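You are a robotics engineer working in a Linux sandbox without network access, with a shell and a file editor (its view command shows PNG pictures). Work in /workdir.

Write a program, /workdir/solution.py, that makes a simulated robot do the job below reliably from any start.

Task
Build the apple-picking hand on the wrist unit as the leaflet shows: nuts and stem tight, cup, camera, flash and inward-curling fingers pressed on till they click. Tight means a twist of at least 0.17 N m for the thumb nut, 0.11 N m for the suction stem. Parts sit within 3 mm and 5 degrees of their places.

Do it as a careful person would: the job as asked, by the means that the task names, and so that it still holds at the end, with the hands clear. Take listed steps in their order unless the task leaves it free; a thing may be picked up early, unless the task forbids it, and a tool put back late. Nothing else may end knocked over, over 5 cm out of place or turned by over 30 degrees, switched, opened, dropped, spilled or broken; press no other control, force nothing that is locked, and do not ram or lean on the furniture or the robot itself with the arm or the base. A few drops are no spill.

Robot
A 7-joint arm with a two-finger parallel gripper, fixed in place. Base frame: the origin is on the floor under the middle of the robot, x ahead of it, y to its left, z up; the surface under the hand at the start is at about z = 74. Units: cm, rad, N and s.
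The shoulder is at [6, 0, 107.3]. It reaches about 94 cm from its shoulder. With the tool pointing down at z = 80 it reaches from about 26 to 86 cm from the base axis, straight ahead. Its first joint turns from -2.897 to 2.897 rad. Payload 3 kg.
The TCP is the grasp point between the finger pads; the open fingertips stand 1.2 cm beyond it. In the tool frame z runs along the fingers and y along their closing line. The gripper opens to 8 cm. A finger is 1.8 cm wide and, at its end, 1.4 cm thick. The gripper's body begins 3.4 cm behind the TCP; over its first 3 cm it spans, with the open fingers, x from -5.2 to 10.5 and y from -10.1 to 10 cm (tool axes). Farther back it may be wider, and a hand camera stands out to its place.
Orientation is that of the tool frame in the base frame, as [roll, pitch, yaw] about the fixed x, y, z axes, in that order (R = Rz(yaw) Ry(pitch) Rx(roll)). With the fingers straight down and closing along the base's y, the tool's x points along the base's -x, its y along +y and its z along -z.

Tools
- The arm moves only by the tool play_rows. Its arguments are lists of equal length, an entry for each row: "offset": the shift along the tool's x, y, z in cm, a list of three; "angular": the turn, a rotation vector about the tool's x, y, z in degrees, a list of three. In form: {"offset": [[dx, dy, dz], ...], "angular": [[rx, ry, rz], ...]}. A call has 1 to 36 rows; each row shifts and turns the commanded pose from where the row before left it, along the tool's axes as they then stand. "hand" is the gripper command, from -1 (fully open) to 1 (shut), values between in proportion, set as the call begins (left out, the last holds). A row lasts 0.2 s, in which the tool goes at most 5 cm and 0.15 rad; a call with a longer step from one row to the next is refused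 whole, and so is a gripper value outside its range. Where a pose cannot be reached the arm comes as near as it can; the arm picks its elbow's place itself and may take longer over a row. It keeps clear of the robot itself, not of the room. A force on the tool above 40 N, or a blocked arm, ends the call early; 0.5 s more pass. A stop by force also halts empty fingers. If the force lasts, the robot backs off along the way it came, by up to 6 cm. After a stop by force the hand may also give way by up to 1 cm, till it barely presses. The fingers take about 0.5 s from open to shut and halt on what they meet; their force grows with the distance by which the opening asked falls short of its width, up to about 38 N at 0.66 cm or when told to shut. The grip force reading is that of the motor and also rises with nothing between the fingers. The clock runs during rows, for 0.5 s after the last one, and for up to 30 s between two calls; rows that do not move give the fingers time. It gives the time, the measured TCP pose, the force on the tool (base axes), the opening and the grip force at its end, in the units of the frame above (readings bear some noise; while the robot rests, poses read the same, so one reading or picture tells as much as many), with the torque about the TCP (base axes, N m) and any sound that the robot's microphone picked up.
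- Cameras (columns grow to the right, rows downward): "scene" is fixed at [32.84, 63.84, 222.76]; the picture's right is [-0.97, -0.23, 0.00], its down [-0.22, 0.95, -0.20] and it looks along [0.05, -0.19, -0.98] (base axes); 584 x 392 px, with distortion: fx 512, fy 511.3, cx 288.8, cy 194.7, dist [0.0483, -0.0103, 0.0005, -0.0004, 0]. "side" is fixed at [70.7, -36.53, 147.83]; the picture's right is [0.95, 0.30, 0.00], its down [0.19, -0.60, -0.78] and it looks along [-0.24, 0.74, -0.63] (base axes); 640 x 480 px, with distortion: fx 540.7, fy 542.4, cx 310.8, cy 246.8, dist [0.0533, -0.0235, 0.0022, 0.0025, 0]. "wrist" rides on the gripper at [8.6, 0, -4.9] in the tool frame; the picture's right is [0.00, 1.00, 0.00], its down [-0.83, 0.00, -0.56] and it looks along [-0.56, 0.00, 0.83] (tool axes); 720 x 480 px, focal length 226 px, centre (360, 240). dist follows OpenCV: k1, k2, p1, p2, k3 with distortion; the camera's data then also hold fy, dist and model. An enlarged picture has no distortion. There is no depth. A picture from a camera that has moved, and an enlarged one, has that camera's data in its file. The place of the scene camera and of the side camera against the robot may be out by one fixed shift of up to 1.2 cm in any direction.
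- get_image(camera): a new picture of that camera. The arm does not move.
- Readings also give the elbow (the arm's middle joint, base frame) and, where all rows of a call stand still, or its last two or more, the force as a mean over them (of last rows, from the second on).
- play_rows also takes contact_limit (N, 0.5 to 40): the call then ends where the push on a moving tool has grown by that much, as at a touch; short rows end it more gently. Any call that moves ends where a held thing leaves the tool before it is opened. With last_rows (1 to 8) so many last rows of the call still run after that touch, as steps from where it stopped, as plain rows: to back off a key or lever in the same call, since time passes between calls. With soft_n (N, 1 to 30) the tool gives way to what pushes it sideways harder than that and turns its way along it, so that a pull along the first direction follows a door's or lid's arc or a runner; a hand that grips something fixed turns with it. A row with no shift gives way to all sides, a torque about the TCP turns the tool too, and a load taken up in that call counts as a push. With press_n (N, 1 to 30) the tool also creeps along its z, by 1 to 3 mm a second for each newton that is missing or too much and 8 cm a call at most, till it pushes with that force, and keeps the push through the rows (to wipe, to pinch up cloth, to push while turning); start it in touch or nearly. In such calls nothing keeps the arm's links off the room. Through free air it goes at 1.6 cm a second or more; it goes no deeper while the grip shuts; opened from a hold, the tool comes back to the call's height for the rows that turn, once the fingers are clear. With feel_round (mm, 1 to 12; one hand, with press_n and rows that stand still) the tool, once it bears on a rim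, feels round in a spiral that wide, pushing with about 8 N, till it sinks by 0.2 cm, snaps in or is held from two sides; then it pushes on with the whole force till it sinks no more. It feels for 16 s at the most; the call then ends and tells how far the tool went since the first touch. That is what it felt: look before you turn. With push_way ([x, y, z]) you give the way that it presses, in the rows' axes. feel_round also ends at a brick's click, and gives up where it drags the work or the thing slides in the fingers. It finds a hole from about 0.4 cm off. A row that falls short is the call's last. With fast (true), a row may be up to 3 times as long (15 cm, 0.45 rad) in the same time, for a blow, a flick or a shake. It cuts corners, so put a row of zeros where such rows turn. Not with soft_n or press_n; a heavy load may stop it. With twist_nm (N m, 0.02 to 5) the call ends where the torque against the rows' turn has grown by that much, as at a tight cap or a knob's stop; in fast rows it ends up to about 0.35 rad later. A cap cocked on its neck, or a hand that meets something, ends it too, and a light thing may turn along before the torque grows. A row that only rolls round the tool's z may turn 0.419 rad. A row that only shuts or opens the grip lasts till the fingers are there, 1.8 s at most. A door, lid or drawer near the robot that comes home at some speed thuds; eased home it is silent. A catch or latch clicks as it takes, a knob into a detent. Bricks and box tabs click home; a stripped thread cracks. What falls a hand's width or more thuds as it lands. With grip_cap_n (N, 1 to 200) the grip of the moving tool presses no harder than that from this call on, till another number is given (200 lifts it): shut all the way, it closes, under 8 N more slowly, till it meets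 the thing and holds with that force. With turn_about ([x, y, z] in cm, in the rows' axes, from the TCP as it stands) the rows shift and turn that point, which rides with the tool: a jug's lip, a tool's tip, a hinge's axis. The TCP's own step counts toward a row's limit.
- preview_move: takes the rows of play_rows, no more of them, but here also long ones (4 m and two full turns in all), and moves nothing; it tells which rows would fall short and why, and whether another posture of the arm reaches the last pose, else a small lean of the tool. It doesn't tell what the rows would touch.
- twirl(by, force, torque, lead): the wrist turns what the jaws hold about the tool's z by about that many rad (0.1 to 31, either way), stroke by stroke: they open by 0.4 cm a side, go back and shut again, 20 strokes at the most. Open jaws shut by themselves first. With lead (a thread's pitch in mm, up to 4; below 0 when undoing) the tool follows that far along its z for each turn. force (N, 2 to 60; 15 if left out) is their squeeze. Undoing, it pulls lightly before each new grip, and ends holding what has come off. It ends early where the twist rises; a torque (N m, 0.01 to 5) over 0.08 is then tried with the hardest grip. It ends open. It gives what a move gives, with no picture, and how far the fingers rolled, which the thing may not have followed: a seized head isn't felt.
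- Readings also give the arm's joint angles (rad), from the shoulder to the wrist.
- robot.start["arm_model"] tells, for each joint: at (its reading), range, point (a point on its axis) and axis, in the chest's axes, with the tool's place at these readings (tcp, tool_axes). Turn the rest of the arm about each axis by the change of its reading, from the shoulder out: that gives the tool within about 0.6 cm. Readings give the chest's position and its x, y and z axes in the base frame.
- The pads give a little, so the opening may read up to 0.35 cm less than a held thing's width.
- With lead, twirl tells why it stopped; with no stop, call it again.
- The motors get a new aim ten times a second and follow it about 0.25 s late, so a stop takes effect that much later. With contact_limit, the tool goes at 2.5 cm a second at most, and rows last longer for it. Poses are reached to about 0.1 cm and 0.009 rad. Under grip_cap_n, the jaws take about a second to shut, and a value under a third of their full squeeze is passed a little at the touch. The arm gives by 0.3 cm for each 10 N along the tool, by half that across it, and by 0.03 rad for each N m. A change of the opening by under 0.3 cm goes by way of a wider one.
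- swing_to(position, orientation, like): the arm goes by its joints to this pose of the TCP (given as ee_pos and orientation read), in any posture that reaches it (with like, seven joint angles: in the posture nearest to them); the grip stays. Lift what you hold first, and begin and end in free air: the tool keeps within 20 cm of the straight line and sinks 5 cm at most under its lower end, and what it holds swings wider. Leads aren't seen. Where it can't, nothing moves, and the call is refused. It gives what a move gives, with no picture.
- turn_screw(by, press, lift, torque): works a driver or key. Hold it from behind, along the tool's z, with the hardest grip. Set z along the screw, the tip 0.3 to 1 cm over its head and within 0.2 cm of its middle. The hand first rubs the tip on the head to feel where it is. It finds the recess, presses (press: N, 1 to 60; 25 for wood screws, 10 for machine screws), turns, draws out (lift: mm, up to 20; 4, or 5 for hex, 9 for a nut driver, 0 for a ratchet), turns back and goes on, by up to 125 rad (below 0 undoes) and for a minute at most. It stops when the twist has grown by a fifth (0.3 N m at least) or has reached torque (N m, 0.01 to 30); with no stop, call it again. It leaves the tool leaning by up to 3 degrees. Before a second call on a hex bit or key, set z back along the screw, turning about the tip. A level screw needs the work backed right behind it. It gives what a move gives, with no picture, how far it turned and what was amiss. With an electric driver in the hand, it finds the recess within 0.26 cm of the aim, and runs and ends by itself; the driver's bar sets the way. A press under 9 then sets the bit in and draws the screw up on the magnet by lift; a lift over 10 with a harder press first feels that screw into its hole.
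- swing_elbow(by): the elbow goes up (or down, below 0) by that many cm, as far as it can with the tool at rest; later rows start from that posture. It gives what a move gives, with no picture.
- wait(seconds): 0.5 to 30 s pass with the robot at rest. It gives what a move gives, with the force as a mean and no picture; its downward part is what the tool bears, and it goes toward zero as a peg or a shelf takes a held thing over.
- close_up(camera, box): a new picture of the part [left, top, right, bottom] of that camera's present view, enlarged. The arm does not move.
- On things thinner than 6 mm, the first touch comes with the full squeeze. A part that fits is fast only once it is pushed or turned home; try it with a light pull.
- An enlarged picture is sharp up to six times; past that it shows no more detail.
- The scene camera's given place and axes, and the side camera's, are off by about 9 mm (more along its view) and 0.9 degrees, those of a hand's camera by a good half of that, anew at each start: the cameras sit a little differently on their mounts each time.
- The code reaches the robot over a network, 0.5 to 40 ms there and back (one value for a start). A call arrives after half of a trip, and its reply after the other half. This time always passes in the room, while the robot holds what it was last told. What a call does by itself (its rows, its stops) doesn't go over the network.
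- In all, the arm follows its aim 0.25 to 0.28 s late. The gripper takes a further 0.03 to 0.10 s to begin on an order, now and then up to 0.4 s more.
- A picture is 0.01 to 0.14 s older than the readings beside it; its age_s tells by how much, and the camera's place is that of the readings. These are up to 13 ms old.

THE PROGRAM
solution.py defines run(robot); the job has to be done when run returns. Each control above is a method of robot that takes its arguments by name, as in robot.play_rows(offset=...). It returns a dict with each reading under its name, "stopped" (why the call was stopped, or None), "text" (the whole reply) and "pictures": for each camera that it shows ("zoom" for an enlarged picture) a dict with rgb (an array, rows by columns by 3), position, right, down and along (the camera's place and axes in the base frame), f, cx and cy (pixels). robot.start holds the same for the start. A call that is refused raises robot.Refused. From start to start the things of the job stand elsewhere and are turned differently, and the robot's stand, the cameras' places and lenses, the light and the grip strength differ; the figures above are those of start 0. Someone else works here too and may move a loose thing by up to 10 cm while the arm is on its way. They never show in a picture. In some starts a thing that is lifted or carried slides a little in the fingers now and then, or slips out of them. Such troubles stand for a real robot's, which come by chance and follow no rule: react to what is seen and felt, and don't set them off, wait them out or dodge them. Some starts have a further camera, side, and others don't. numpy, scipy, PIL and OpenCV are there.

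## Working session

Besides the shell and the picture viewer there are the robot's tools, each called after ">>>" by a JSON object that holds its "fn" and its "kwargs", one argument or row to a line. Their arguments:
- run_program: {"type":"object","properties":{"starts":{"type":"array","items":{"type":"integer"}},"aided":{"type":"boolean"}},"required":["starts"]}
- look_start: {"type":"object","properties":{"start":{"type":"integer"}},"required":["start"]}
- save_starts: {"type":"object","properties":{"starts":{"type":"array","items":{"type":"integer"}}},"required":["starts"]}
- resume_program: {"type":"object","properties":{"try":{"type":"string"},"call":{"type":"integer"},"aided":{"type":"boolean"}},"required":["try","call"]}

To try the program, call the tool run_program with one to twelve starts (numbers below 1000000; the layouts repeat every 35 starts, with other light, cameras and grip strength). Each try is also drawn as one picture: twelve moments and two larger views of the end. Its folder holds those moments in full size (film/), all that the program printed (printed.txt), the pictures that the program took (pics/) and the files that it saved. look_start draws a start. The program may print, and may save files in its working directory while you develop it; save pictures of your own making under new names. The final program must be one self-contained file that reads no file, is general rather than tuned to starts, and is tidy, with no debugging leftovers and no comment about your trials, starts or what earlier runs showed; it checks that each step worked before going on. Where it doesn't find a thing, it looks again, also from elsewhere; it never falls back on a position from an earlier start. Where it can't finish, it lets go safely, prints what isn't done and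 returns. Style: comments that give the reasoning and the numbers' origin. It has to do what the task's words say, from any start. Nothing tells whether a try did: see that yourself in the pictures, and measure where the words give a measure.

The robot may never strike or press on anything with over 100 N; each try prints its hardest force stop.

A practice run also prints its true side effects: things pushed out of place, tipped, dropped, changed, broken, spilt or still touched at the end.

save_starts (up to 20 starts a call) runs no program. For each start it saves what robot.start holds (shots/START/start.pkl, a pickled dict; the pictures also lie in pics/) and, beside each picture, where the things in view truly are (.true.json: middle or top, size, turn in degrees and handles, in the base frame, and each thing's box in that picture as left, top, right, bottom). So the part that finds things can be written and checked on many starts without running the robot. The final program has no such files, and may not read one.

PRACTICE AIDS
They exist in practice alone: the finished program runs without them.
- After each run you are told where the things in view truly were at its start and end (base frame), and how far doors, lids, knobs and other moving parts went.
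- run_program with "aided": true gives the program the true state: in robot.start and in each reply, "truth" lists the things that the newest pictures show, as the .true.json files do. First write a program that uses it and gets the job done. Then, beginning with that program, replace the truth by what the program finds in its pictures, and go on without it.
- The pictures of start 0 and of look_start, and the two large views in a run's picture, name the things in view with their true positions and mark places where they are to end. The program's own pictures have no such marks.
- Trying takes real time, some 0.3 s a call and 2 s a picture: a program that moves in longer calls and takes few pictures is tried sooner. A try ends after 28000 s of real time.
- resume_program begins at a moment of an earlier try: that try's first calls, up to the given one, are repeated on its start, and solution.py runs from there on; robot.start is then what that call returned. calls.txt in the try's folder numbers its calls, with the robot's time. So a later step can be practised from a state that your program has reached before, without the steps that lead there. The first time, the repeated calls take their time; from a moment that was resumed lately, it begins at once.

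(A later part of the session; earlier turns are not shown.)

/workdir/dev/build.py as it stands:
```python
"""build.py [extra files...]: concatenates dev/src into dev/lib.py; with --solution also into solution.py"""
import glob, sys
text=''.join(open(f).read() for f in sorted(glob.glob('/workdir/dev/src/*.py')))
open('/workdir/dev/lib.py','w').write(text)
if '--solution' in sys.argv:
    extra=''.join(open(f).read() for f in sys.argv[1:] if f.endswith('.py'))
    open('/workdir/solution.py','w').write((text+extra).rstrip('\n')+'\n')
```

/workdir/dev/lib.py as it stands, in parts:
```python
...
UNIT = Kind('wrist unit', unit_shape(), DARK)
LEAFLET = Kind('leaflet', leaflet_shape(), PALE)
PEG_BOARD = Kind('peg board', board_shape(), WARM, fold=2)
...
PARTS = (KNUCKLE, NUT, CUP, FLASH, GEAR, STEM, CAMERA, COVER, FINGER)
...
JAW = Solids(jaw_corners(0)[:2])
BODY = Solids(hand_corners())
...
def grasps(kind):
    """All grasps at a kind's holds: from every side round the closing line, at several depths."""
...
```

```bash
cd /workdir && cat dev/src/e_scene.py
```

```text
# ---------------------------------------------------------------- the scene

# A thing in plain view has a likeness of 0.6 to 0.85; a wrong model on it stays under 0.55.
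SURE, LIKELY, GONE = 0.58, 0.47, 0.36


def best_matches(kind, turns, spots, views, slack, how_many):
    """The best few matches that lie apart from each other, as things."""
    scores, poses = matches(kind, turns, spots, views, slack)
    chosen, top = [], scores.max(initial=0)
    while len(chosen) < how_many and len(spots) and scores.max() > max(0.2, top / 2):
        k = np.argmax(scores)
        chosen.append(Thing(kind, poses[k]))
        scores[norm(spots - spots[k]) < 6 * slack] = 0
    return chosen


def find_unit(view, near, height):
    """The unit is a dark disc over a red plate; its edges tell it from the leaflet's pictures."""
    view.forget()
    spots = grid(np.r_[near[:2], height], 90, 1.0)
    for colour, ring, share in ((DARK, lathe((4, DISC_TOP), n=12), 0.25), (RED, lathe((8, PLATE[2])), 0.04)):
        v, u, shown = view.sample(spots[:, None] + ring)
        spots = spots[((view.classes[v, u] == colour) & shown).mean(1) > share]
    found = best_matches(UNIT, yaws(36), spots, [view], 0.5, 2)
    found += [Thing(UNIT, thing.pose @ pose(yaw=np.pi)) for thing in found]     # it is nearly two-sided
    for thing in found:
        fit(thing, [view], reaches=(1, 0.5, 0.3))
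    scores = [likeness(thing, [view])[0] for thing in found]
    return found[np.argmax(scores)] if found and max(scores) > 0.33 else None


class Scene:
    """What is known to stand on the table."""

    def __init__(self, wrist_unit):
        self.unit = wrist_unit
        self.things = [wrist_unit]
        self.outline = None

    @property
    def table(self):
        return self.unit.place[2]

    def at(self, x, y, z=0.0):
        """A point given in the unit's frame."""
        return apply(self.unit.pose, (x, y, z))

    def of_kind(self, kind):
        return [thing for thing in self.things if thing.kind is kind]

    def besides(self, *some):
        return [thing for thing in self.things if thing not in some]

    def missing(self):
        return [kind for kind in (PEG_BOARD,) + PARTS if len(self.of_kind(kind)) < kind.count]

    def grounded(self, spots):
        """The spots at the height of what they lie on: the table, the unit's plate or the peg board."""
        spots = np.c_[spots[:, :2], np.full(len(spots), self.table)]
        for thing, size in [(self.unit, PLATE)] + [(board, BOARD) for board in self.of_kind(PEG_BOARD)]:
            spots[(np.abs(apply(inv(thing.pose), spots)[:, :2]) < size[:2]).all(1), 2] = self.table + size[2]
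        return spots

    def inland(self, points):
        """How far inside the table's edge the points are."""
        return -(points[:, :2] @ self.outline[:, :2].T + self.outline[:, 2]).max(1)

    def _prepare(self, views):
        for view in views:
            view.forget()
            for thing in self.things:
                view.learn(thing.kind.shape, thing.pose)

    def trace_table(self, views):
        """The table is the grey round the unit; a cell that any view shows as grass is not on it."""
        self._prepare(views)
        cells = self.unit.place + np.dstack([*np.mgrid[-75:76, -75:76], np.zeros((151, 151))])
        grey, grass = np.zeros((2, 151, 151), int)
        for view in views:
            v, u, shown = view.sample(cells)
            grey += shown & (view.classes[v, u] == PALE)
            grass += shown & (view.classes[v, u] == GRASS)
        on = ((grey > 0) & (grass == 0)) | (norm(cells - self.unit.place) < 14)
        labels = cv2.connectedComponents(cv2.morphologyEx(on.astype(np.uint8), cv2.MORPH_OPEN, np.ones((5, 5))))[1]
        self.outline = ConvexHull(cells[labels == labels[75, 75]][:, :2]).equations

    def find_leaflet(self, views):
        """It faces the robot from behind the unit."""
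        self._prepare(views)
        turns = [pose(R=self.unit.pose[:3, :3]) @ pose(yaw=a * DEG) for a in range(-24, 25, 3)]
        found = best_matches(LEAFLET, turns, grid(self.at(0, 26), 26, 1.0), views, 0.8, 3)
        for thing in found:
            fit(thing, views, self.things, reaches=(2, 1, 0.5, 0.3))
        if found:
            self.things.append(max(found, key=lambda thing: likeness(thing, views, self.things)[0]))
        return bool(found)

    def _promising(self, spots, views, colour):
        """The spots round which most views show that colour, and edges that no known thing explains."""
        ring = np.r_[lathe((0.5, 1.0), n=4), lathe((1.1, 1.2), n=10)]
        raised = spots[:, 2:] > self.table + 0.5        # there a known thing is always the background
        votes, voters = np.zeros((2, len(spots)))
        for view in views:
            v, u, shown = view.sample(spots[:, None] + ring)
            known = cv2.dilate(np.isfinite(view.depth).astype(np.uint8), np.ones((3, 3)))[v // CELL, u // CELL]
            telling = shown & (raised | (known == 0))
            edges = ((view.ridges(0.25).max(0)[v, u] > 150) & telling).sum(1) >= 3
            coloured = ((view.classes[v, u] == colour) & shown).sum(1) >= (2 if colour == PALE else 5)
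            votes += edges & coloured
            voters += telling.mean(1) > 0.5
        return spots[votes > 0.55 * np.maximum(voters, 1)]

    def _intrudes(self, thing):
        skin = thing.skin
        return any(norm(other.middle - thing.middle) < other.kind.shape.radius + thing.kind.shape.radius
                   and other.distance(skin).min() < -0.25 for other in self.things)

    def _candidates(self, kind, spots, views):
        """Poses of that kind on these spots, standing or fallen, each with its likeness."""
        found, wanted = [], kind.count - len(self.of_kind(kind))
        for down in (-Z,) + kind.lies:
            if sum(score > SURE + 0.05 for score, _ in found) >= wanted:
                break
            rest, standing = kind.rest(down), down[2] == -1
            arm = norm((apply(rest, kind.shape.corners) - apply(rest, Z))[:, :2]).max()
            slack = 0.25 if arm < 4.5 else 0.5  # large things are sought in coarser steps
            if kind.fold == 0 and abs(down[2]) == 1:
                turns, ways = [rest], SLIDE
            else:
                span = TURN / kind.fold if standing else TURN
                turns, ways = [T @ rest for T in yaws(int(span * max(arm, 3) / (3 * slack)), span)], LEVEL
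            some = spots[thinned(spots, 1.4 * slack)]
            for thing in best_matches(kind, turns, some, views, slack, wanted + 2):
                thing.loose = kind in PARTS
                seeing = [view for view in views if view.frames(thing.middle)]
                fit(thing, seeing, self.things, ways, (2.5 * slack, 1.5 * slack, 0.25))
                if not standing and kind is FINGER:     # it may lean on something
                    fit(thing, seeing, self.things, FREE, (0.6, 0.3))
                score, sights = likeness(thing, seeing, self.things)
                # A fallen pose must be clearly better than a standing one to be believed.
                found.append((score * sights / (sights + 0.1) - (0 if standing else 0.03), thing))
        return found

    def discover(self, views, middle, radius, least=SURE):
        """Seeks the missing things in that disc; returns those that it has added to the scene."""
        spots = self.grounded(grid(middle, radius, 0.35))
        spots = spots[self.inland(spots) > 1.5]
        self._prepare(views)
        added = []
        # The board may carry others, and grey things show best once the coloured ones are explained.
        for kinds in ((PEG_BOARD,), PARTS[:-2], (COVER,), (FINGER,)):
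            kinds = [kind for kind in kinds if kind in self.missing()]
            spots = self.grounded(spots)
            promising = {colour: self._promising(spots, views, colour) for colour in {k.colour for k in kinds}}
            found = [c for kind in kinds for c in self._candidates(kind, promising[kind.colour], views)]
            for score, thing in sorted(found, key=lambda c: -c[0]):
                if score > least and thing.kind in self.missing() and not self._intrudes(thing):
                    self.things.append(thing)
                    added.append(thing)
                    for view in views:
                        view.learn(thing.kind.shape, thing.pose)
        return added
```

```bash
cd /workdir && cat dev/src/f_plan.py; cat dev/t_plan.py; cat dev/x_survey.py; cat dev/dbg.py; cat dev/t_survey.py
```

```text
# ---------------------------------------------------------------- planning

JAW = Solids(jaw_corners(0)[:2])
BODY = Solids(hand_corners())
JAW_MARGIN, BODY_MARGIN, LEAFLET_MARGIN = 0.18, 0.5, 0.8        # the arm errs by 0.1 cm, the seeing by less
PAD = (0.9, -0.65, 1.2)                                         # half width; from, to along the tool's z
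HIGH = 14.5             # a TCP this far over the table clears a standing finger anywhere


@dataclass(eq=False)
class Seat:
    """A part's place on the unit.

    guide:  the height at which it meets what leads it there.
    early:  how far over its place it is let go, or stops on its thread.
    click:  whether it is pressed on.
    torque: for a screwed part, the twist that it is tightened with; grip is the TCP's height on it.
    """
    kind: Kind
    pose: np.ndarray
    guide: float
    early: float = 0.0
    click: bool = False
    torque: float = 0.0
    grip: float = 0.0


def seats():
    """The leaflet's steps 2 to 9, in the unit's frame."""
    def out(radius, bearing, z):
        return pose(radius * heading(bearing) + z * Z, yaw=bearing)

    # The gear slides its last 4 mm by itself, since the jaws can't follow between the channels.
    # The screwed parts are gripped so high that the turning jaws pass over their neighbours,
    # and tightened with a third more than the least twist (0.17 and 0.11 N m).
    return ([Seat(GEAR, out(0, 0, DISC_TOP), 10.8, early=0.4)]
            + [Seat(KNUCKLE, out(3.8, a, DISC_TOP), 7.35) for a in CHANNELS]
            + [Seat(COVER, out(0, STUDS[0], 7.45), 10.8)]
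            + [Seat(NUT, out(STUD_CIRCLE, a, 8.03), 9.45, early=0.6, torque=0.23, grip=2.85) for a in STUDS]
            + [Seat(STEM, out(0, 0, 9.65), 10.8, early=0.6, torque=0.15, grip=2.3),
               Seat(CUP, out(0, 0, 11.84), 12.8, click=True),
               Seat(FLASH, out(PEG_OUT, 0, BRACKET_TOP), 5.8, click=True),
               Seat(CAMERA, out(-PEG_OUT, 0, BRACKET_TOP), 5.8, click=True)]
            + [Seat(FINGER, out(4.6, a, 8.2), 9.6, click=True) for a in CHANNELS])


@dataclass(eq=False)
class Grasp:
    pose: np.ndarray        # of the tool, in the part's frame
    width: float
    cost: float


@functools.cache
def grasps(kind):
    """All grasps at a kind's holds: from every side round the closing line, at several depths."""
    surface, found = np.r_[kind.shape.edge, kind.shape.face], []
    for middle, line, width, cost in kind.holds:
        for y, pitch, back in itertools.product((line, -line)[:2 if kind.fold else 1],
                                                np.arange(0, 360, 10) * DEG, np.arange(0, 1.6, 0.3)):
            z = rot(pitch * y) @ unit(y[2] * y - Z)
            T = pose(middle - back * z, np.c_[np.cross(y, z), y, z])
            p = apply(inv(T), surface)
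            p = p[(np.abs(p[:, 0]) < PAD[0]) & (p[:, 2] > PAD[1]) & (p[:, 2] < PAD[2])]
            touched = [p[side * p[:, 1] > width / 2 - 0.07] for side in (1, -1)]
            if min(map(len, touched)) < 3:
                continue
            # A firm grasp touches along some length, and not just with the pads' very ends.
            span = min(norm(np.ptp(t[:, ::2], axis=0)) for t in touched)
            depth = min(PAD[2] - t[:, 2].min() for t in touched)
            if span > 0.55 and depth > 0.4:
                found.append(Grasp(T, width, cost + 1.5 * max(0, 1.2 - span) + 2 * max(0, 1.1 - depth)))
    return found


@functools.cache
def hand_skin(opening):
    return Shape([(corners, ANY) for corners in jaw_corners(opening) + hand_corners()], step=0.5).skin


def link_balls(T, posture):
    """Balls (middles, radii) that cover the wrist and the forearm."""
    ends = [apply(T, -15 * Z), posture.hub, apply(T, -26 * Z), (posture.hub + posture.wrist) / 2]
    forearm = [posture.wrist + (posture.elbow - posture.wrist) * t for t in (0, 0.15, 0.3, 0.45, 0.6)]
    return np.array(ends + forearm), np.array([5.5, 6, 6, 6.5] + [7.5] * 5)


class Obstacles:
    """The skins of some things near a place, and the table."""

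    def __init__(self, things, near, table):
        points = np.concatenate([np.c_[thing.skin, np.full(len(thing.skin), LEAFLET_MARGIN * (thing.kind is LEAFLET))]
                                 for thing in things] + [np.zeros((0, 4))])
        distance = norm((points[:, :3] - near)[:, :2])
        self.points, self.margins = points[distance < 22, :3], points[distance < 22, 3]
        self.coarse = points[thinned(points[:, :3], 1.5), :3]
        self.table = table

    def hand_gap(self, T, opening):
        """The room that is left round the hand, beyond its margins."""
        jaws = JAW.corners + (0, opening / 2, 0)
        gap = min(apply(T, np.r_[jaws, jaws * (1, -1, 1)])[:, 2].min() - self.table - JAW_MARGIN,
                  apply(T, BODY.corners)[:, 2].min() - self.table - BODY_MARGIN)
        p = apply(inv(T), self.points)
        i = (np.abs(p - (2.7, 0, -5.5)) < (10, 12.4, 8.7)).all(1)
        if gap > 0 and i.any():
            p, margins = p[i], self.margins[i]
            folded = np.c_[p[:, 0], np.abs(p[:, 1]) - opening / 2, p[:, 2]]
            gap = min(gap, (JAW.distances(folded).min(1) - margins).min() - JAW_MARGIN,
                      (BODY.distances(p).min(1) - margins).min() - BODY_MARGIN)
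        return gap

    def links_clear(self, T, posture):
        middles, radii = link_balls(T, posture)
        return ((middles[:, 2] - radii > self.table + 0.5).all()
                and (norm(self.coarse[:, None] - middles) > radii + 0.8).all())

    def part_gap(self, shape, T):
        p = apply(inv(T), self.points)
        i = norm(p - shape.middle) < shape.radius + 1.5
        return (shape.distances(p[i]).min(1) - self.margins[i]).min() if i.any() else 1.5


def spaced(offsets):
    """Offsets along a way out: through the given ones, then straight up clear of everything."""
    corners = [np.zeros(3), *offsets, offsets[-1] + 13 * Z]
    return [a + (b - a) * t for a, b in zip(corners, corners[1:])
            for t in np.linspace(0, 1, int(norm(b - a) / 1.3) + 2)[1:]]


@dataclass
class End:
    """The hand at one end of a transfer.  The ways out are offsets, for the open and the laden hand."""
    pose: np.ndarray
    part: np.ndarray
    opening: float
    way_open: list
    way_laden: list
    cost: float


@dataclass
class Transfer:
    thing: Thing
    grasp: Grasp
    pick: End
    put: End
    seat: Seat = None       # None where the part is only set down elsewhere


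class Planner:
    """Chooses grasps and ways that keep the hand, the wrist and the part off everything else."""

    def __init__(self, scene, arm):
        self.scene, self.arm = scene, arm
        self.shunned = []   # tool poses that have gone wrong

    def _end(self, part, T, grasp, shape, around, hindering, picking):
        """The hand at T, if there is room for it.  Around holds the part itself, hindering doesn't."""
        if not around.links_clear(T, self.arm.posture(T[:3, 3], T[:3, 2])):
            return None
        back = -T[:3, 2]
        ways = [[4 * Z]] if back[2] > 0.99 else [[4 * back], [4 * Z], [4 * unit(back * (1, 1, 0))]]
        best = None
        for spare, way in itertools.product((1.6, 0.8) if picking else (0.8,), ways):
            opening = min(grasp.width + spare, 8.0)
            gap = around.hand_gap(T, opening)
            for offset in spaced(way) if gap > 0 else ():
                gap = min(gap, around.hand_gap(shifted(T, offset), opening))
            cost = 3 * max(0, 0.5 - gap) + 0.5 * (picking and spare < 1)
            if gap > 0 and (best is None or cost < best.cost - 0.1):
                best = End(T, part, opening, way, [], cost)
        if best is None:
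            return None
        # Straight up, or first out sideways from under a bracket.
        slides = [[0.3 * Z, 0.3 * Z + 4 * heading(a)] for a in np.arange(12) * TURN / 12] if picking else []
        least = min(0.15, hindering.part_gap(shape, part) - 0.05)
        for way in [[4 * Z]] + sorted(slides, key=lambda way: -way[1] @ unit(part[:3, 3] - self.scene.unit.place)):
            if all(hindering.part_gap(shape, shifted(part, offset)) > least
                   and hindering.hand_gap(shifted(T, offset), grasp.width) > 0 for offset in spaced(way)):
                best.way_laden, best.cost = way, best.cost + (len(way) > 1)
                return best
        return None

    def _best_end(self, parts, grasp, shape, others, picking, lean, bound):
        """The cheapest end among poses of the part that serve alike.  Others are (around, hindering)."""
        tools = parts @ grasp.pose
        tilts = np.arccos(np.clip(-tools[:, 2, 2], -1, 1))
        options = []
        for k in np.flatnonzero(tilts < lean + 1e-3):
            T = tools[k]
            if apply(T, BODY.corners)[:, 2].min() > self.scene.table + BODY_MARGIN:
                shunned = sum(d < 1.5 and a < 0.3 for d, a in (apart(T, bad) for bad in self.shunned))
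                turn = abs(self.arm.roll_of(T) - self.arm.roll_range.mean())
                options.append((tilts[k] * 2.5 + self.arm.strain(T) + 0.1 * turn + 3 * shunned, k))
        best = None
        for cost, k in sorted(options):
            if cost >= bound:
                break
            end = self._end(parts[k], tools[k], grasp, shape, *others(parts[k]), picking)
            if end and cost + end.cost < bound:
                best, end.cost = end, cost + end.cost
                bound = end.cost
        return best

    def transfer(self, thing, goals, seat=None, lean=70 * DEG, ignoring=(), held=None):
        """The cheapest way to bring a thing to one of those poses, or None.  Held is a grasp in use."""
        scene, shape = self.scene, thing.kind.shape
        others = scene.besides(thing, *ignoring)
        starts = thing.pose @ thing.kind.twins()
        at_start = Obstacles(others + [thing], thing.place, scene.table), Obstacles(others, thing.place, scene.table)
        # On the unit the part is meant to touch what is built; only loose things hinder it there.
        hindering = Obstacles([t for t in others if t.loose or not seat], goals[0][:3, 3], scene.table)

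        @functools.cache
        def around_goal(flat):
            part = Thing(thing.kind, np.reshape(flat, (4, 4)))
            return Obstacles(others + [part], part.place, scene.table)

        def at_goal(part):
            return around_goal(tuple((goals[0] if seat else part).ravel())), hindering

        def least_lean(parts, grasp):
            return np.arccos(np.clip(-(parts[:, 2, :3] @ grasp.pose[:3, 2]).min(), -1, 1))

        ranked = [(g.cost + 2.5 * (least_lean(starts, g) + least_lean(goals, g)), k, g)
                  for k, g in enumerate([held] if held else grasps(thing.kind))
                  if held or (least_lean(starts, g) < 71 * DEG and least_lean(goals, g) < lean + 1e-3)]
        best, bound = None, 30.0
        for least, _, grasp in sorted(ranked):
            if least > bound - 0.3:
                break
            pick = End(None, None, 0, [], [], 0) if held else self._best_end(
                starts, grasp, shape, lambda _: at_start, True, 70 * DEG, bound - grasp.cost)
            put = pick and self._best_end(goals, grasp, shape, at_goal, False, lean, bound - grasp.cost - pick.cost)
            if put:
                best, bound = Transfer(thing, grasp, pick, put, seat), grasp.cost + pick.cost + put.cost
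        return best

    def free_spots(self, thing):
        """A few spots of bare table in easy reach, far from other things and near to this one."""
        scene = self.scene
        spots = grid(scene.unit.place, 55, 2.0)
        out = norm((spots - self.arm.shoulder)[:, :2])
        spots = spots[(scene.inland(spots) > 6) & (out > 40) & (out < 70)]
        points = np.concatenate([other.skin[::8, :2] for other in scene.besides(thing)])
        room = np.array([norm(points - spot[:2]).min() for spot in spots])
        worth = np.where(room > 4, np.minimum(room, 14) - 0.08 * norm(spots - thing.place), -np.inf)
        chosen = []
        while len(chosen) < 3 and worth.max(initial=-np.inf) > -np.inf:
            chosen.append(spots[np.argmax(worth)])
            worth[norm(spots - chosen[-1]) < 10] = -np.inf
        return chosen

    def parking(self, thing, downs=(-Z,), **terms):
        """A transfer that sets a thing down on a free spot, with one of those sides down."""
        for spot, down in itertools.product(self.free_spots(thing), downs):
            rest = thing.kind.rest(down)
            rest = shifted(rest, -apply(rest, thing.kind.shape.middle) * (1, 1, 0))
            plan = self.transfer(thing, pose(spot) @ yaws(24) @ rest, **terms)
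            if plan:
                return plan
        return None

    def _in_the_way(self, plan, things):
        """Those of the things that the hand or the part would meet in that transfer."""
        shape, met = plan.thing.kind.shape, []
        for thing, (end, picking) in itertools.product(things, ((plan.pick, True), (plan.put, False))):
            alone = Obstacles([thing], end.pose[:3, 3], -np.inf)
            if (not alone.links_clear(end.pose, self.arm.posture(end.pose[:3, 3], end.pose[:3, 2]))
                    or min(alone.hand_gap(shifted(end.pose, o), end.opening) for o in [0] + spaced(end.way_open)) <= 0
                    or min(min(alone.part_gap(shape, shifted(end.part, o)) - 0.15,
                               alone.hand_gap(shifted(end.pose, o), plan.grasp.width))
                           for o in spaced(end.way_laden)) <= 0):
                met.append(thing)
        return met

    def _or_clearing(self, attempt, waiting):
        """The attempt's transfer; or, if loose parts stand in its way, one that takes one of them away."""
        plan = attempt(())
        loose = [thing for thing in self.scene.besides(*waiting) if thing.loose]
        if plan is None and len(waiting) < 3:
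            for some in ([thing for thing in loose if thing.kind is FINGER], loose):
                bold = attempt(some)
                for thing in self._in_the_way(bold, some) if bold else ():
                    plan = plan or self._clearing(thing, waiting)
                if plan:
                    break
        return plan

    def _clearing(self, thing, waiting):
        downs = (-Z,) if thing.upright else (-Z, -thing.pose[2, :3])
        return self._or_clearing(lambda ignoring: self.parking(thing, downs, ignoring=ignoring), waiting + [thing])

    def next_transfer(self, thing, seat, target):
        """The next move toward seating that thing: the seating itself, or a move that prepares it."""
        if seat.torque:                         # the hand must be free to turn all round the thread
            tools = [pointing_down(apply(target, seat.grip * Z), a) for a in np.arange(24) * TURN / 24]
            for other in self.scene.besides(thing):
                alone = Obstacles([other], target[:3, 3], -np.inf)
                if other.loose and min(alone.hand_gap(T, 4.0) for T in tools) < 0:
                    return self._clearing(other, [thing])
        goals = shifted(target, seat.early * Z) @ thing.kind.twins()
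        attempts = (lambda ignoring: self.transfer(thing, goals, seat, 30 * DEG, ignoring),
                    lambda ignoring: self.parking(thing, ignoring=ignoring),
                    lambda ignoring: self.transfer(thing, goals, seat, 70 * DEG, ignoring),
                    # A part on its head comes upright by way of its side.
                    lambda ignoring: self.parking(thing, [d for d in thing.kind.lies if d[2] == 0], ignoring=ignoring))
        for attempt in attempts:
            plan = self._or_clearing(attempt, [thing])
            if plan:
                return plan
        return None

    def safe_heights(self, path, opening, held=None, in_hand=None):
        """For each pose of a path, a height of the TCP at which all passes 2 cm clear of everything."""
        scene, cell, half = self.scene, 0.5, 200
        origin = scene.unit.place[:2] - half * cell

        def cells(points):
            return tuple(np.clip((points[:, :2] - origin) / cell, 0, 2 * half - 1).astype(int).T)

        # The floor of this map lies over any small part, in case one has been moved unseen.
        tops = np.full((2 * half, 2 * half), scene.table + 3.0, np.float32)
        for thing in scene.besides(held):
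            np.maximum.at(tops, cells(thing.skin), thing.skin[:, 2])
        tops = cv2.dilate(tops, cv2.getStructuringElement(cv2.MORPH_ELLIPSE, (11, 11))) + 1.5
        carried = np.r_[hand_skin(round(opening * 2) / 2), apply(in_hand, held.kind.shape.skin) if held else [Z]]
        underside = np.r_[lathe((0.9, -0.45), (0.5, -0.9), n=12), [-Z]]
        heights = []
        for T in path:
            middles, radii = link_balls(T, self.arm.posture(T[:3, 3], T[:3, 2]))
            points = np.r_[apply(T, carried), (middles[:, None] + radii[:, None, None] * underside).reshape(-1, 3)]
            heights.append(T[2, 3] + (tops[cells(points)] - points[:, 2]).max())
        return np.array(heights)


from dbg import *
U=pickle.load(open('dev/units.pkl','rb'))
KIND={k.name:k for k in PARTS+(PEG_BOARD,UNIT,LEAFLET)}
class R: pass
def scene_of(st):
    r=R(); r.start=pickle.load(open(f'/workdir/shots/{st}/start.pkl','rb')); arm=Arm(r)
    if os.path.exists(f'dev/scene{st}.pkl') and st!=0:
        sc=pickle.load(open(f'dev/scene{st}.pkl','rb')); S=Scene(Thing(UNIT,sc[0][1])); S.outline=sc[-1]
        S.things+=[Thing(KIND[n],T,KIND[n] in PARTS) for n,T in sc[1:-1]]; return S,arm
    S=Scene(Thing(UNIT,U[st] if st else pose((44.57,44.58,74),yaw=-45*DEG))); S.things.append(Thing(LEAFLET,S.unit.pose@pose((5,22.5,0))))
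    S.outline=ConvexHull(apply(S.unit.pose,box(-55,55,-26,34,0,1))[:,:2]).equations
    for t in truth(st):
        k=KIND.get(t['name'])
        if k is None: continue
        T=pose(yaw=(t['yaw']+(150 if k is COVER else 0))*DEG)
        if t['tilt']>20: T=T@k.rest(X if st==11 else -X)
        c=np.array(t['centre'])-apply(T,k.shape.middle if k is not COVER else np.zeros(3)); c[2]=t['foot_top_z'][0]
        S.things.append(Thing(k,shifted(T,c),k in PARTS))
    return S,arm
if __name__=='__main__':
  for st in map(int,sys.argv[1:]):
    S,arm=scene_of(st); P=Planner(S,arm); t0=time.time(); out=[]
    for seat in seats():
        target=S.unit.pose@seat.pose
        for n in range(5):
            t1=time.time()
            thing=min((t for t in S.of_kind(seat.kind) if t.loose),key=lambda t:norm(t.place-S.unit.place))
            plan=P.next_transfer(thing,seat,target)
            if plan is None: out.append(f'FAIL {seat.kind.name} {thing.place} r={norm(thing.place[:2]-[6,0]):.0f} u={apply(inv(S.unit.pose),thing.place)}'); thing.loose=False; thing.pose=target; break
            tl=[np.degrees(np.arccos(min(1,-e.pose[2,2]))) for e in (plan.pick,plan.put)]; c=plan.grasp.cost+plan.pick.cost+plan.put.cost
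            if c>3 or not plan.seat or time.time()-t1>8 or st==0: out.append('%s%s g%.1f c%.1f+%.1f+%.1f t%.0f/%.0f%s %.0fs'%('' if plan.seat else 'PARK ',plan.thing.kind.name.split()[-1],plan.grasp.pose[2,3],plan.grasp.cost,plan.pick.cost,plan.put.cost,*tl,' slide'*(len(plan.pick.way_laden)>1),time.time()-t1))
            plan.thing.pose=target if plan.seat else plan.put.part
            if plan.seat: plan.thing.loose=False; break
        else: out.append('LOOP '+seat.kind.name); thing.loose=False; thing.pose=target
    print(st,'%.0fs'%(time.time()-t0),' | '.join(out),flush=True)
import pickle, time
def run(robot):
    arm=Arm(robot); s=robot.start; log=[]
    _view=arm.view
    def view(p,aim):
        v=_view(p,aim); log.append(dict(pic={k:x for k,x in p.items()},at=arm.at,width=arm.width,aim=aim)); return v
    arm.view=view
    t0=time.time()
    v=arm.view(s['pictures']['wrist'],np.r_[s['ee_pos'][:2],74]+[10,0,0]); v.forget()
    g=np.mgrid[-60:110:1.,-100:100:1.].reshape(2,-1).T; g=np.c_[g,np.full(len(g),74.)]; g=g[norm(g[:,:2]-[6,0])<90]
    ring=lathe((4,5.8),n=12); r,c,sh=v.sample(g[:,None]+ring); dark=((v.classes[r,c]==DARK)&sh).mean(1)
    ring=lathe((8,.8),n=24); r,c,sh=v.sample(g[:,None]+ring); red=((v.classes[r,c]==RED)&sh).mean(1)
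    g=g[(dark>.25)&(red>.04)]
    sc,P=matches(UNIT,[pose(yaw=a*DEG) for a in range(0,360,10)],g,[v],0.5)
    U=Thing(UNIT,P[np.argmax(sc)]); fit(U,[v],reaches=(1,.5,.3)); yaw=np.arctan2(U.pose[1,0],U.pose[0,0])
    arm.move(shifted(arm.aim,(108-arm.aim[2,3])*Z))
    for x,side in ((34,-1),(0,-1),(-34,-1),(-34,1),(0,1),(34,1)):
        x+=side*6
        T=pointing_down((0,0,0),yaw+side*np.pi/2,20*DEG)
        T=arm.eased(shifted(T,apply(U.pose,(x,side*11,36))-(T@CAMERA_ON_TOOL)[:3,3]))
        rows=arm.paced(arm.swing(arm.aim,T))
        arm.play(rows+rows[-1:])
        print(x,side,len(rows),arm.stopped,np.round(apart(arm.at,T),3),arm.reply['joint angles'],'roll %.2f bend %.2f'%(arm.roll_of(T),arm.posture(T[:3,3],T[:3,2]).bend),arm.reply['time_s'],'%.0f'%(time.time()-t0))
        arm.look(apply(U.pose,box(x-29,x+29,-22,22,0,0)))
        arm.look(U.corners,0.5)
        if abs(x)<10: arm.look(apply(U.pose,box(-40,40,-22,30,0,15)))
    pickle.dump(dict(log=log,unit=U.pose),open('survey.pkl','wb'))
import sys, json, pickle, time, glob, os
sys.path.insert(0,'/workdir/dev')
from lib import *
np.set_printoptions(precision=2,suppress=True,linewidth=200)
def overlay(views,things,out,cols=3,w=640,classes=False,crop=None):
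    ims=[]
    for v in views:
        im=np.clip(v.tone**2-10,0,255).astype(np.uint8)[...,::-1].copy()
        if classes: im=np.array([[200,200,200],[40,40,40],[0,0,255],[0,200,255],[150,200,0],[255,60,0],[0,110,60]],np.uint8)[v.classes]
        for t in things:
            s=t.kind.shape; i=s.edges_from(apply(inv(t.pose),v.eye)); P=apply(t.pose,s.edge[i])
            if len(P)==0: continue
            P=P[v.shows(P,[o for o in things if o is not t])]
            for u in v.pixels(P[::max(1,int(25/v.scale(t.middle)))]): cv2.circle(im,(int(round(u[0]*16)),int(round(u[1]*16))),10,(255,0,255),-1,cv2.LINE_AA,4)
        if crop is not None:
            c=np.clip(v.pixels(crop[0]),crop[1],v.size-crop[1]).astype(int); im=im[c[1]-crop[1]:c[1]+crop[1],c[0]-crop[1]:c[0]+crop[1]]
        ims.append(cv2.resize(im,(w,w*im.shape[0]//im.shape[1]),interpolation=cv2.INTER_AREA))
    if out is None: return ims
    sheet(ims,out,cols)
def sheet(ims,out,cols):
    while len(ims)%cols: ims.append(ims[0]*0)
    cv2.imwrite(out,np.vstack([np.hstack(ims[r:r+cols]) for r in range(0,len(ims),cols)]))
def truth(i):
    d={}
    for f in glob.glob(f'/workdir/shots/{i}/pics/*.true.json'):
        t=json.load(open(f))
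        for x in (t if isinstance(t,list) else t['things']):
            c=x.get('centre',x.get('middle',x.get('top')))
            d[(x['name'],tuple(c))]=x
    return list(d.values())
def yaw_of(T): return np.degrees(np.arctan2(T[1,0],T[0,0]))
from dbg import *
import lib
def check(scene,st,verbose=True):
    T=truth(st); out=[]
    for t in T:
        if t['name'] in('peg board','hand leaflet'): continue
        c=[x for x in scene.things if x.kind.name==t['name']]
        if not c: out.append(f"MISSING {t['name']} {t['centre']}"); continue
        def ctr(x):
            return x.middle if x.kind is not COVER else x.place
        x=min(c,key=lambda x:norm(ctr(x)-t['centre'])); d=ctr(x)-t['centre']
        if x.kind is COVER: d=np.r_[abs(norm(d[:2])-1.2),0,0]
        dy=(yaw_of(x.pose)-t['yaw']+(150 if x.kind is COVER else 0)*-1)
        m=360/x.kind.fold if x.kind.fold else 0; dy=(dy+m/2)%m-m/2 if m else 0
        if norm(d)>0.25 or (abs(dy)>3 and x.upright) or not x.upright: out.append(f"{t['name']} d={d} dyaw={dy:.0f} tilt {np.degrees(np.arccos(min(1,x.pose[2,2]))):.0f}/{t['tilt']}")
    return out
def load(run):
    D=pickle.load(open(f'runs/{run}/survey.pkl','rb'))
    lens=Lens(offsets=[(l['at']@CAMERA_ON_TOOL)[:3,3]-l['pic']['position'] for l in D['log']])
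    V=[View(l['pic'],lens,l['width'],l['aim']) for l in D['log']]
    return V,Thing(UNIT,D['unit']),lens
if __name__=='__main__':
  for run in sys.argv[1:]:
    t0=time.time(); st=int(run.split('start')[1]); V,U,lens=load(run)
    close=[v for v in V[1:] if norm(v.aim-U.middle)<4.5 and v.f>400]; wide=[v for v in V if v not in close]
    fit(U,close+wide[:1],ways=LEVEL,reaches=(1.2,.8,.5,.3,.2,.12,.08),calibrate=True)
    print(run,len(close),'unit',U.place,'%.2f'%yaw_of(U.pose),'mount',lens.mount[:3,3],rotvec(lens.mount[:3,:3])*1000,'like %.2f'%likeness(U,close)[0],'%.0fs'%(time.time()-t0))
    S=Scene(U); S.trace_table(wide); S.find_leaflet(wide); L=S.things[-1]
    print(' leaflet',apply(inv(U.pose),L.place),'%.1f'%(yaw_of(L.pose)-yaw_of(U.pose)),'%.2f'%likeness(L,wide)[0],'%.0fs'%(time.time()-t0))
    log=[]; oc=Scene._candidates
    def cand(self,kind,spots,views):
        t=time.time(); r=oc(self,kind,spots,views); log.append('%s %d %.0fs '%(kind.name[:12],len(spots),time.time()-t)+' '.join('%.2f%s'%(s,'' if x.upright else 'L') for s,x in sorted(r,key=lambda c:-c[0])[:kind.count+2])); return r
    Scene._candidates=cand
    S.discover([v for v in wide if v.f>330],U.place,62); Scene._candidates=oc
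    print(' '+' | '.join(log)); print(' ',check(S,st),'%.0fs'%(time.time()-t0))
    overlay(wide,S.things,f'pics/s{st}.png'); overlay(wide,[],f'pics/c{st}.png',classes=True)
    pickle.dump([(x.kind.name,x.pose) for x in S.things]+[S.outline],open(f'dev/scene{st}.pkl','wb'))
```

View /workdir/start0/pics/000_side.png

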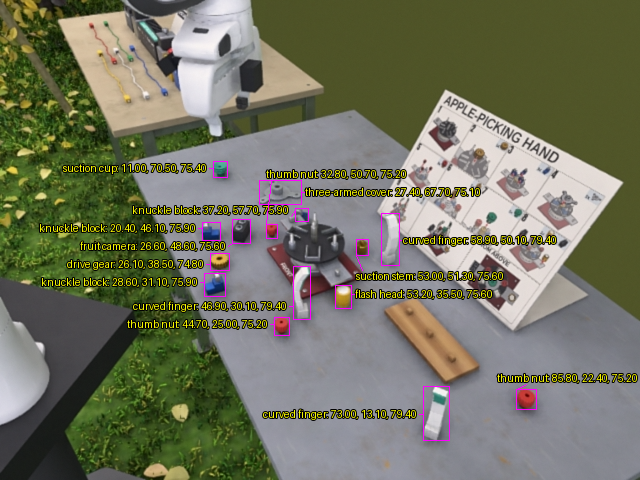

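```bash
cd /workdir && ls runs pics dev | head -150; cat runs/007_start0/calls.txt | head -5
```

```text
dev:
ba0.py
base0.py
build.py
dbg.py
exp1.py
exp2.py
fit_parts.py
fit_parts2.py
fit_unit.py
fit_unit2.py
geo.py
lib.py
mont.py
scene2.pkl
scene3.pkl
scene6.pkl
shapefit.py
src
t_cal.py
t_plan.py
t_stats.py
t_survey.py
t_unit.py
unit.pkl
unit2.pkl
units.pkl
x_survey.py

pics:
c0.png
c2.png
c3.png
c6.png
leaflet.png
m1.png
m2.png
m3.png
s0.png
s2.png
s3.png
s6.png

runs:
001_start0
003_start0
004_start0
005_start0
006_start0
007_start0
008_start0
009_start0
009_start2
009_start3
009_start6
1 1.2 s play_rows
2 2.6 s play_rows
3 3.8 s play_rows
4 5.3 s play_rows
5 6.1 s play_rows
```

```bash
cd /workdir && export OMP_NUM_THREADS=1 OPENBLAS_NUM_THREADS=1 && python3 dev/build.py && (cd /workdir && PYTHONPATH=dev timeout 400 python3 -m cProfile -o /tmp/p.prof dev/t_plan.py 0; python3 -c "
import pstats; pstats.Stats('/tmp/p.prof').sort_stats('cumtime').print_stats(28)" | cut -c1-150 | tail -36; PYTHONPATH=dev python3 -c "
from lib import *
for k in PARTS: print(k.name,len(grasps(k)),len(k.shape.skin),len(k.shape.planes))
print(len(UNIT.shape.skin),len(LEAFLET.shape.skin),len(PEG_BOARD.shape.skin),len(JAW.planes),len(BODY.planes))")
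```

```text
         7225 function calls (7024 primitive calls) in 0.054 seconds

   Ordered by: cumulative time
   List reduced from 219 to 28 due to restriction <28>

   ncalls  tottime  percall  cumtime  percall filename:lineno(function)
     12/1    0.000    0.000    0.054    0.054 {built-in method builtins.exec}
        1    0.000    0.000    0.054    0.054 dev/t_plan.py:1(<module>)
     15/1    0.000    0.000    0.054    0.054 <frozen importlib._bootstrap>:1349(_find_and_load)
     15/1    0.000    0.000    0.054    0.054 <frozen importlib._bootstrap>:1304(_find_and_load_unlocked)
     14/1    0.000    0.000    0.054    0.054 <frozen importlib._bootstrap>:911(_load_unlocked)
     11/1    0.000    0.000    0.054    0.054 <frozen importlib._bootstrap_external>:1017(exec_module)
     35/3    0.000    0.000    0.054    0.018 <frozen importlib._bootstrap>:480(_call_with_frames_removed)
        1    0.000    0.000    0.053    0.053 /workdir/dev/dbg.py:1(<module>)
       11    0.000    0.000    0.045    0.004 <frozen importlib._bootstrap_external>:1090(get_code)
        2    0.000    0.000    0.042    0.021 <frozen importlib._bootstrap_external>:1082(source_to_code)
        2    0.041    0.021    0.041    0.021 {built-in method builtins.compile}
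       15    0.000    0.000    0.003    0.000 <frozen importlib._bootstrap>:1240(_find_spec)
       15    0.000    0.000    0.002    0.000 <frozen importlib._bootstrap_external>:1548(find_spec)
       15    0.000    0.000    0.002    0.000 <frozen importlib._bootstrap_external>:1519(_get_spec)
        1    0.000    0.000    0.002    0.002 <frozen importlib._bootstrap>:1398(_handle_fromlist)
        1    0.000    0.000    0.002    0.002 {built-in method builtins.__import__}
       51    0.000    0.000    0.002    0.000 <frozen importlib._bootstrap_external>:1621(find_spec)
        9    0.000    0.000    0.002    0.000 <frozen importlib._bootstrap_external>:779(_compile_bytecode)
        9    0.002    0.000    0.002    0.000 {built-in method marshal.loads}
       22    0.000    0.000    0.001    0.000 <frozen importlib._bootstrap_external>:1211(get_data)

Traceback (most recent call last):
  File "dev/t_plan.py", line 1, in <module>
    from dbg import *
  File "/workdir/dev/dbg.py", line 3, in <module>
    from lib import *
  File "/workdir/dev/lib.py", line 15, in <module>
    import cv2
ModuleNotFoundError: No module named 'cv2'
Traceback (most recent call last):
  File "<string>", line 2, in <module>
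    from lib import *
  File "/workdir/dev/lib.py", line 15, in <module>
    import cv2
ModuleNotFoundError: No module named 'cv2'
```

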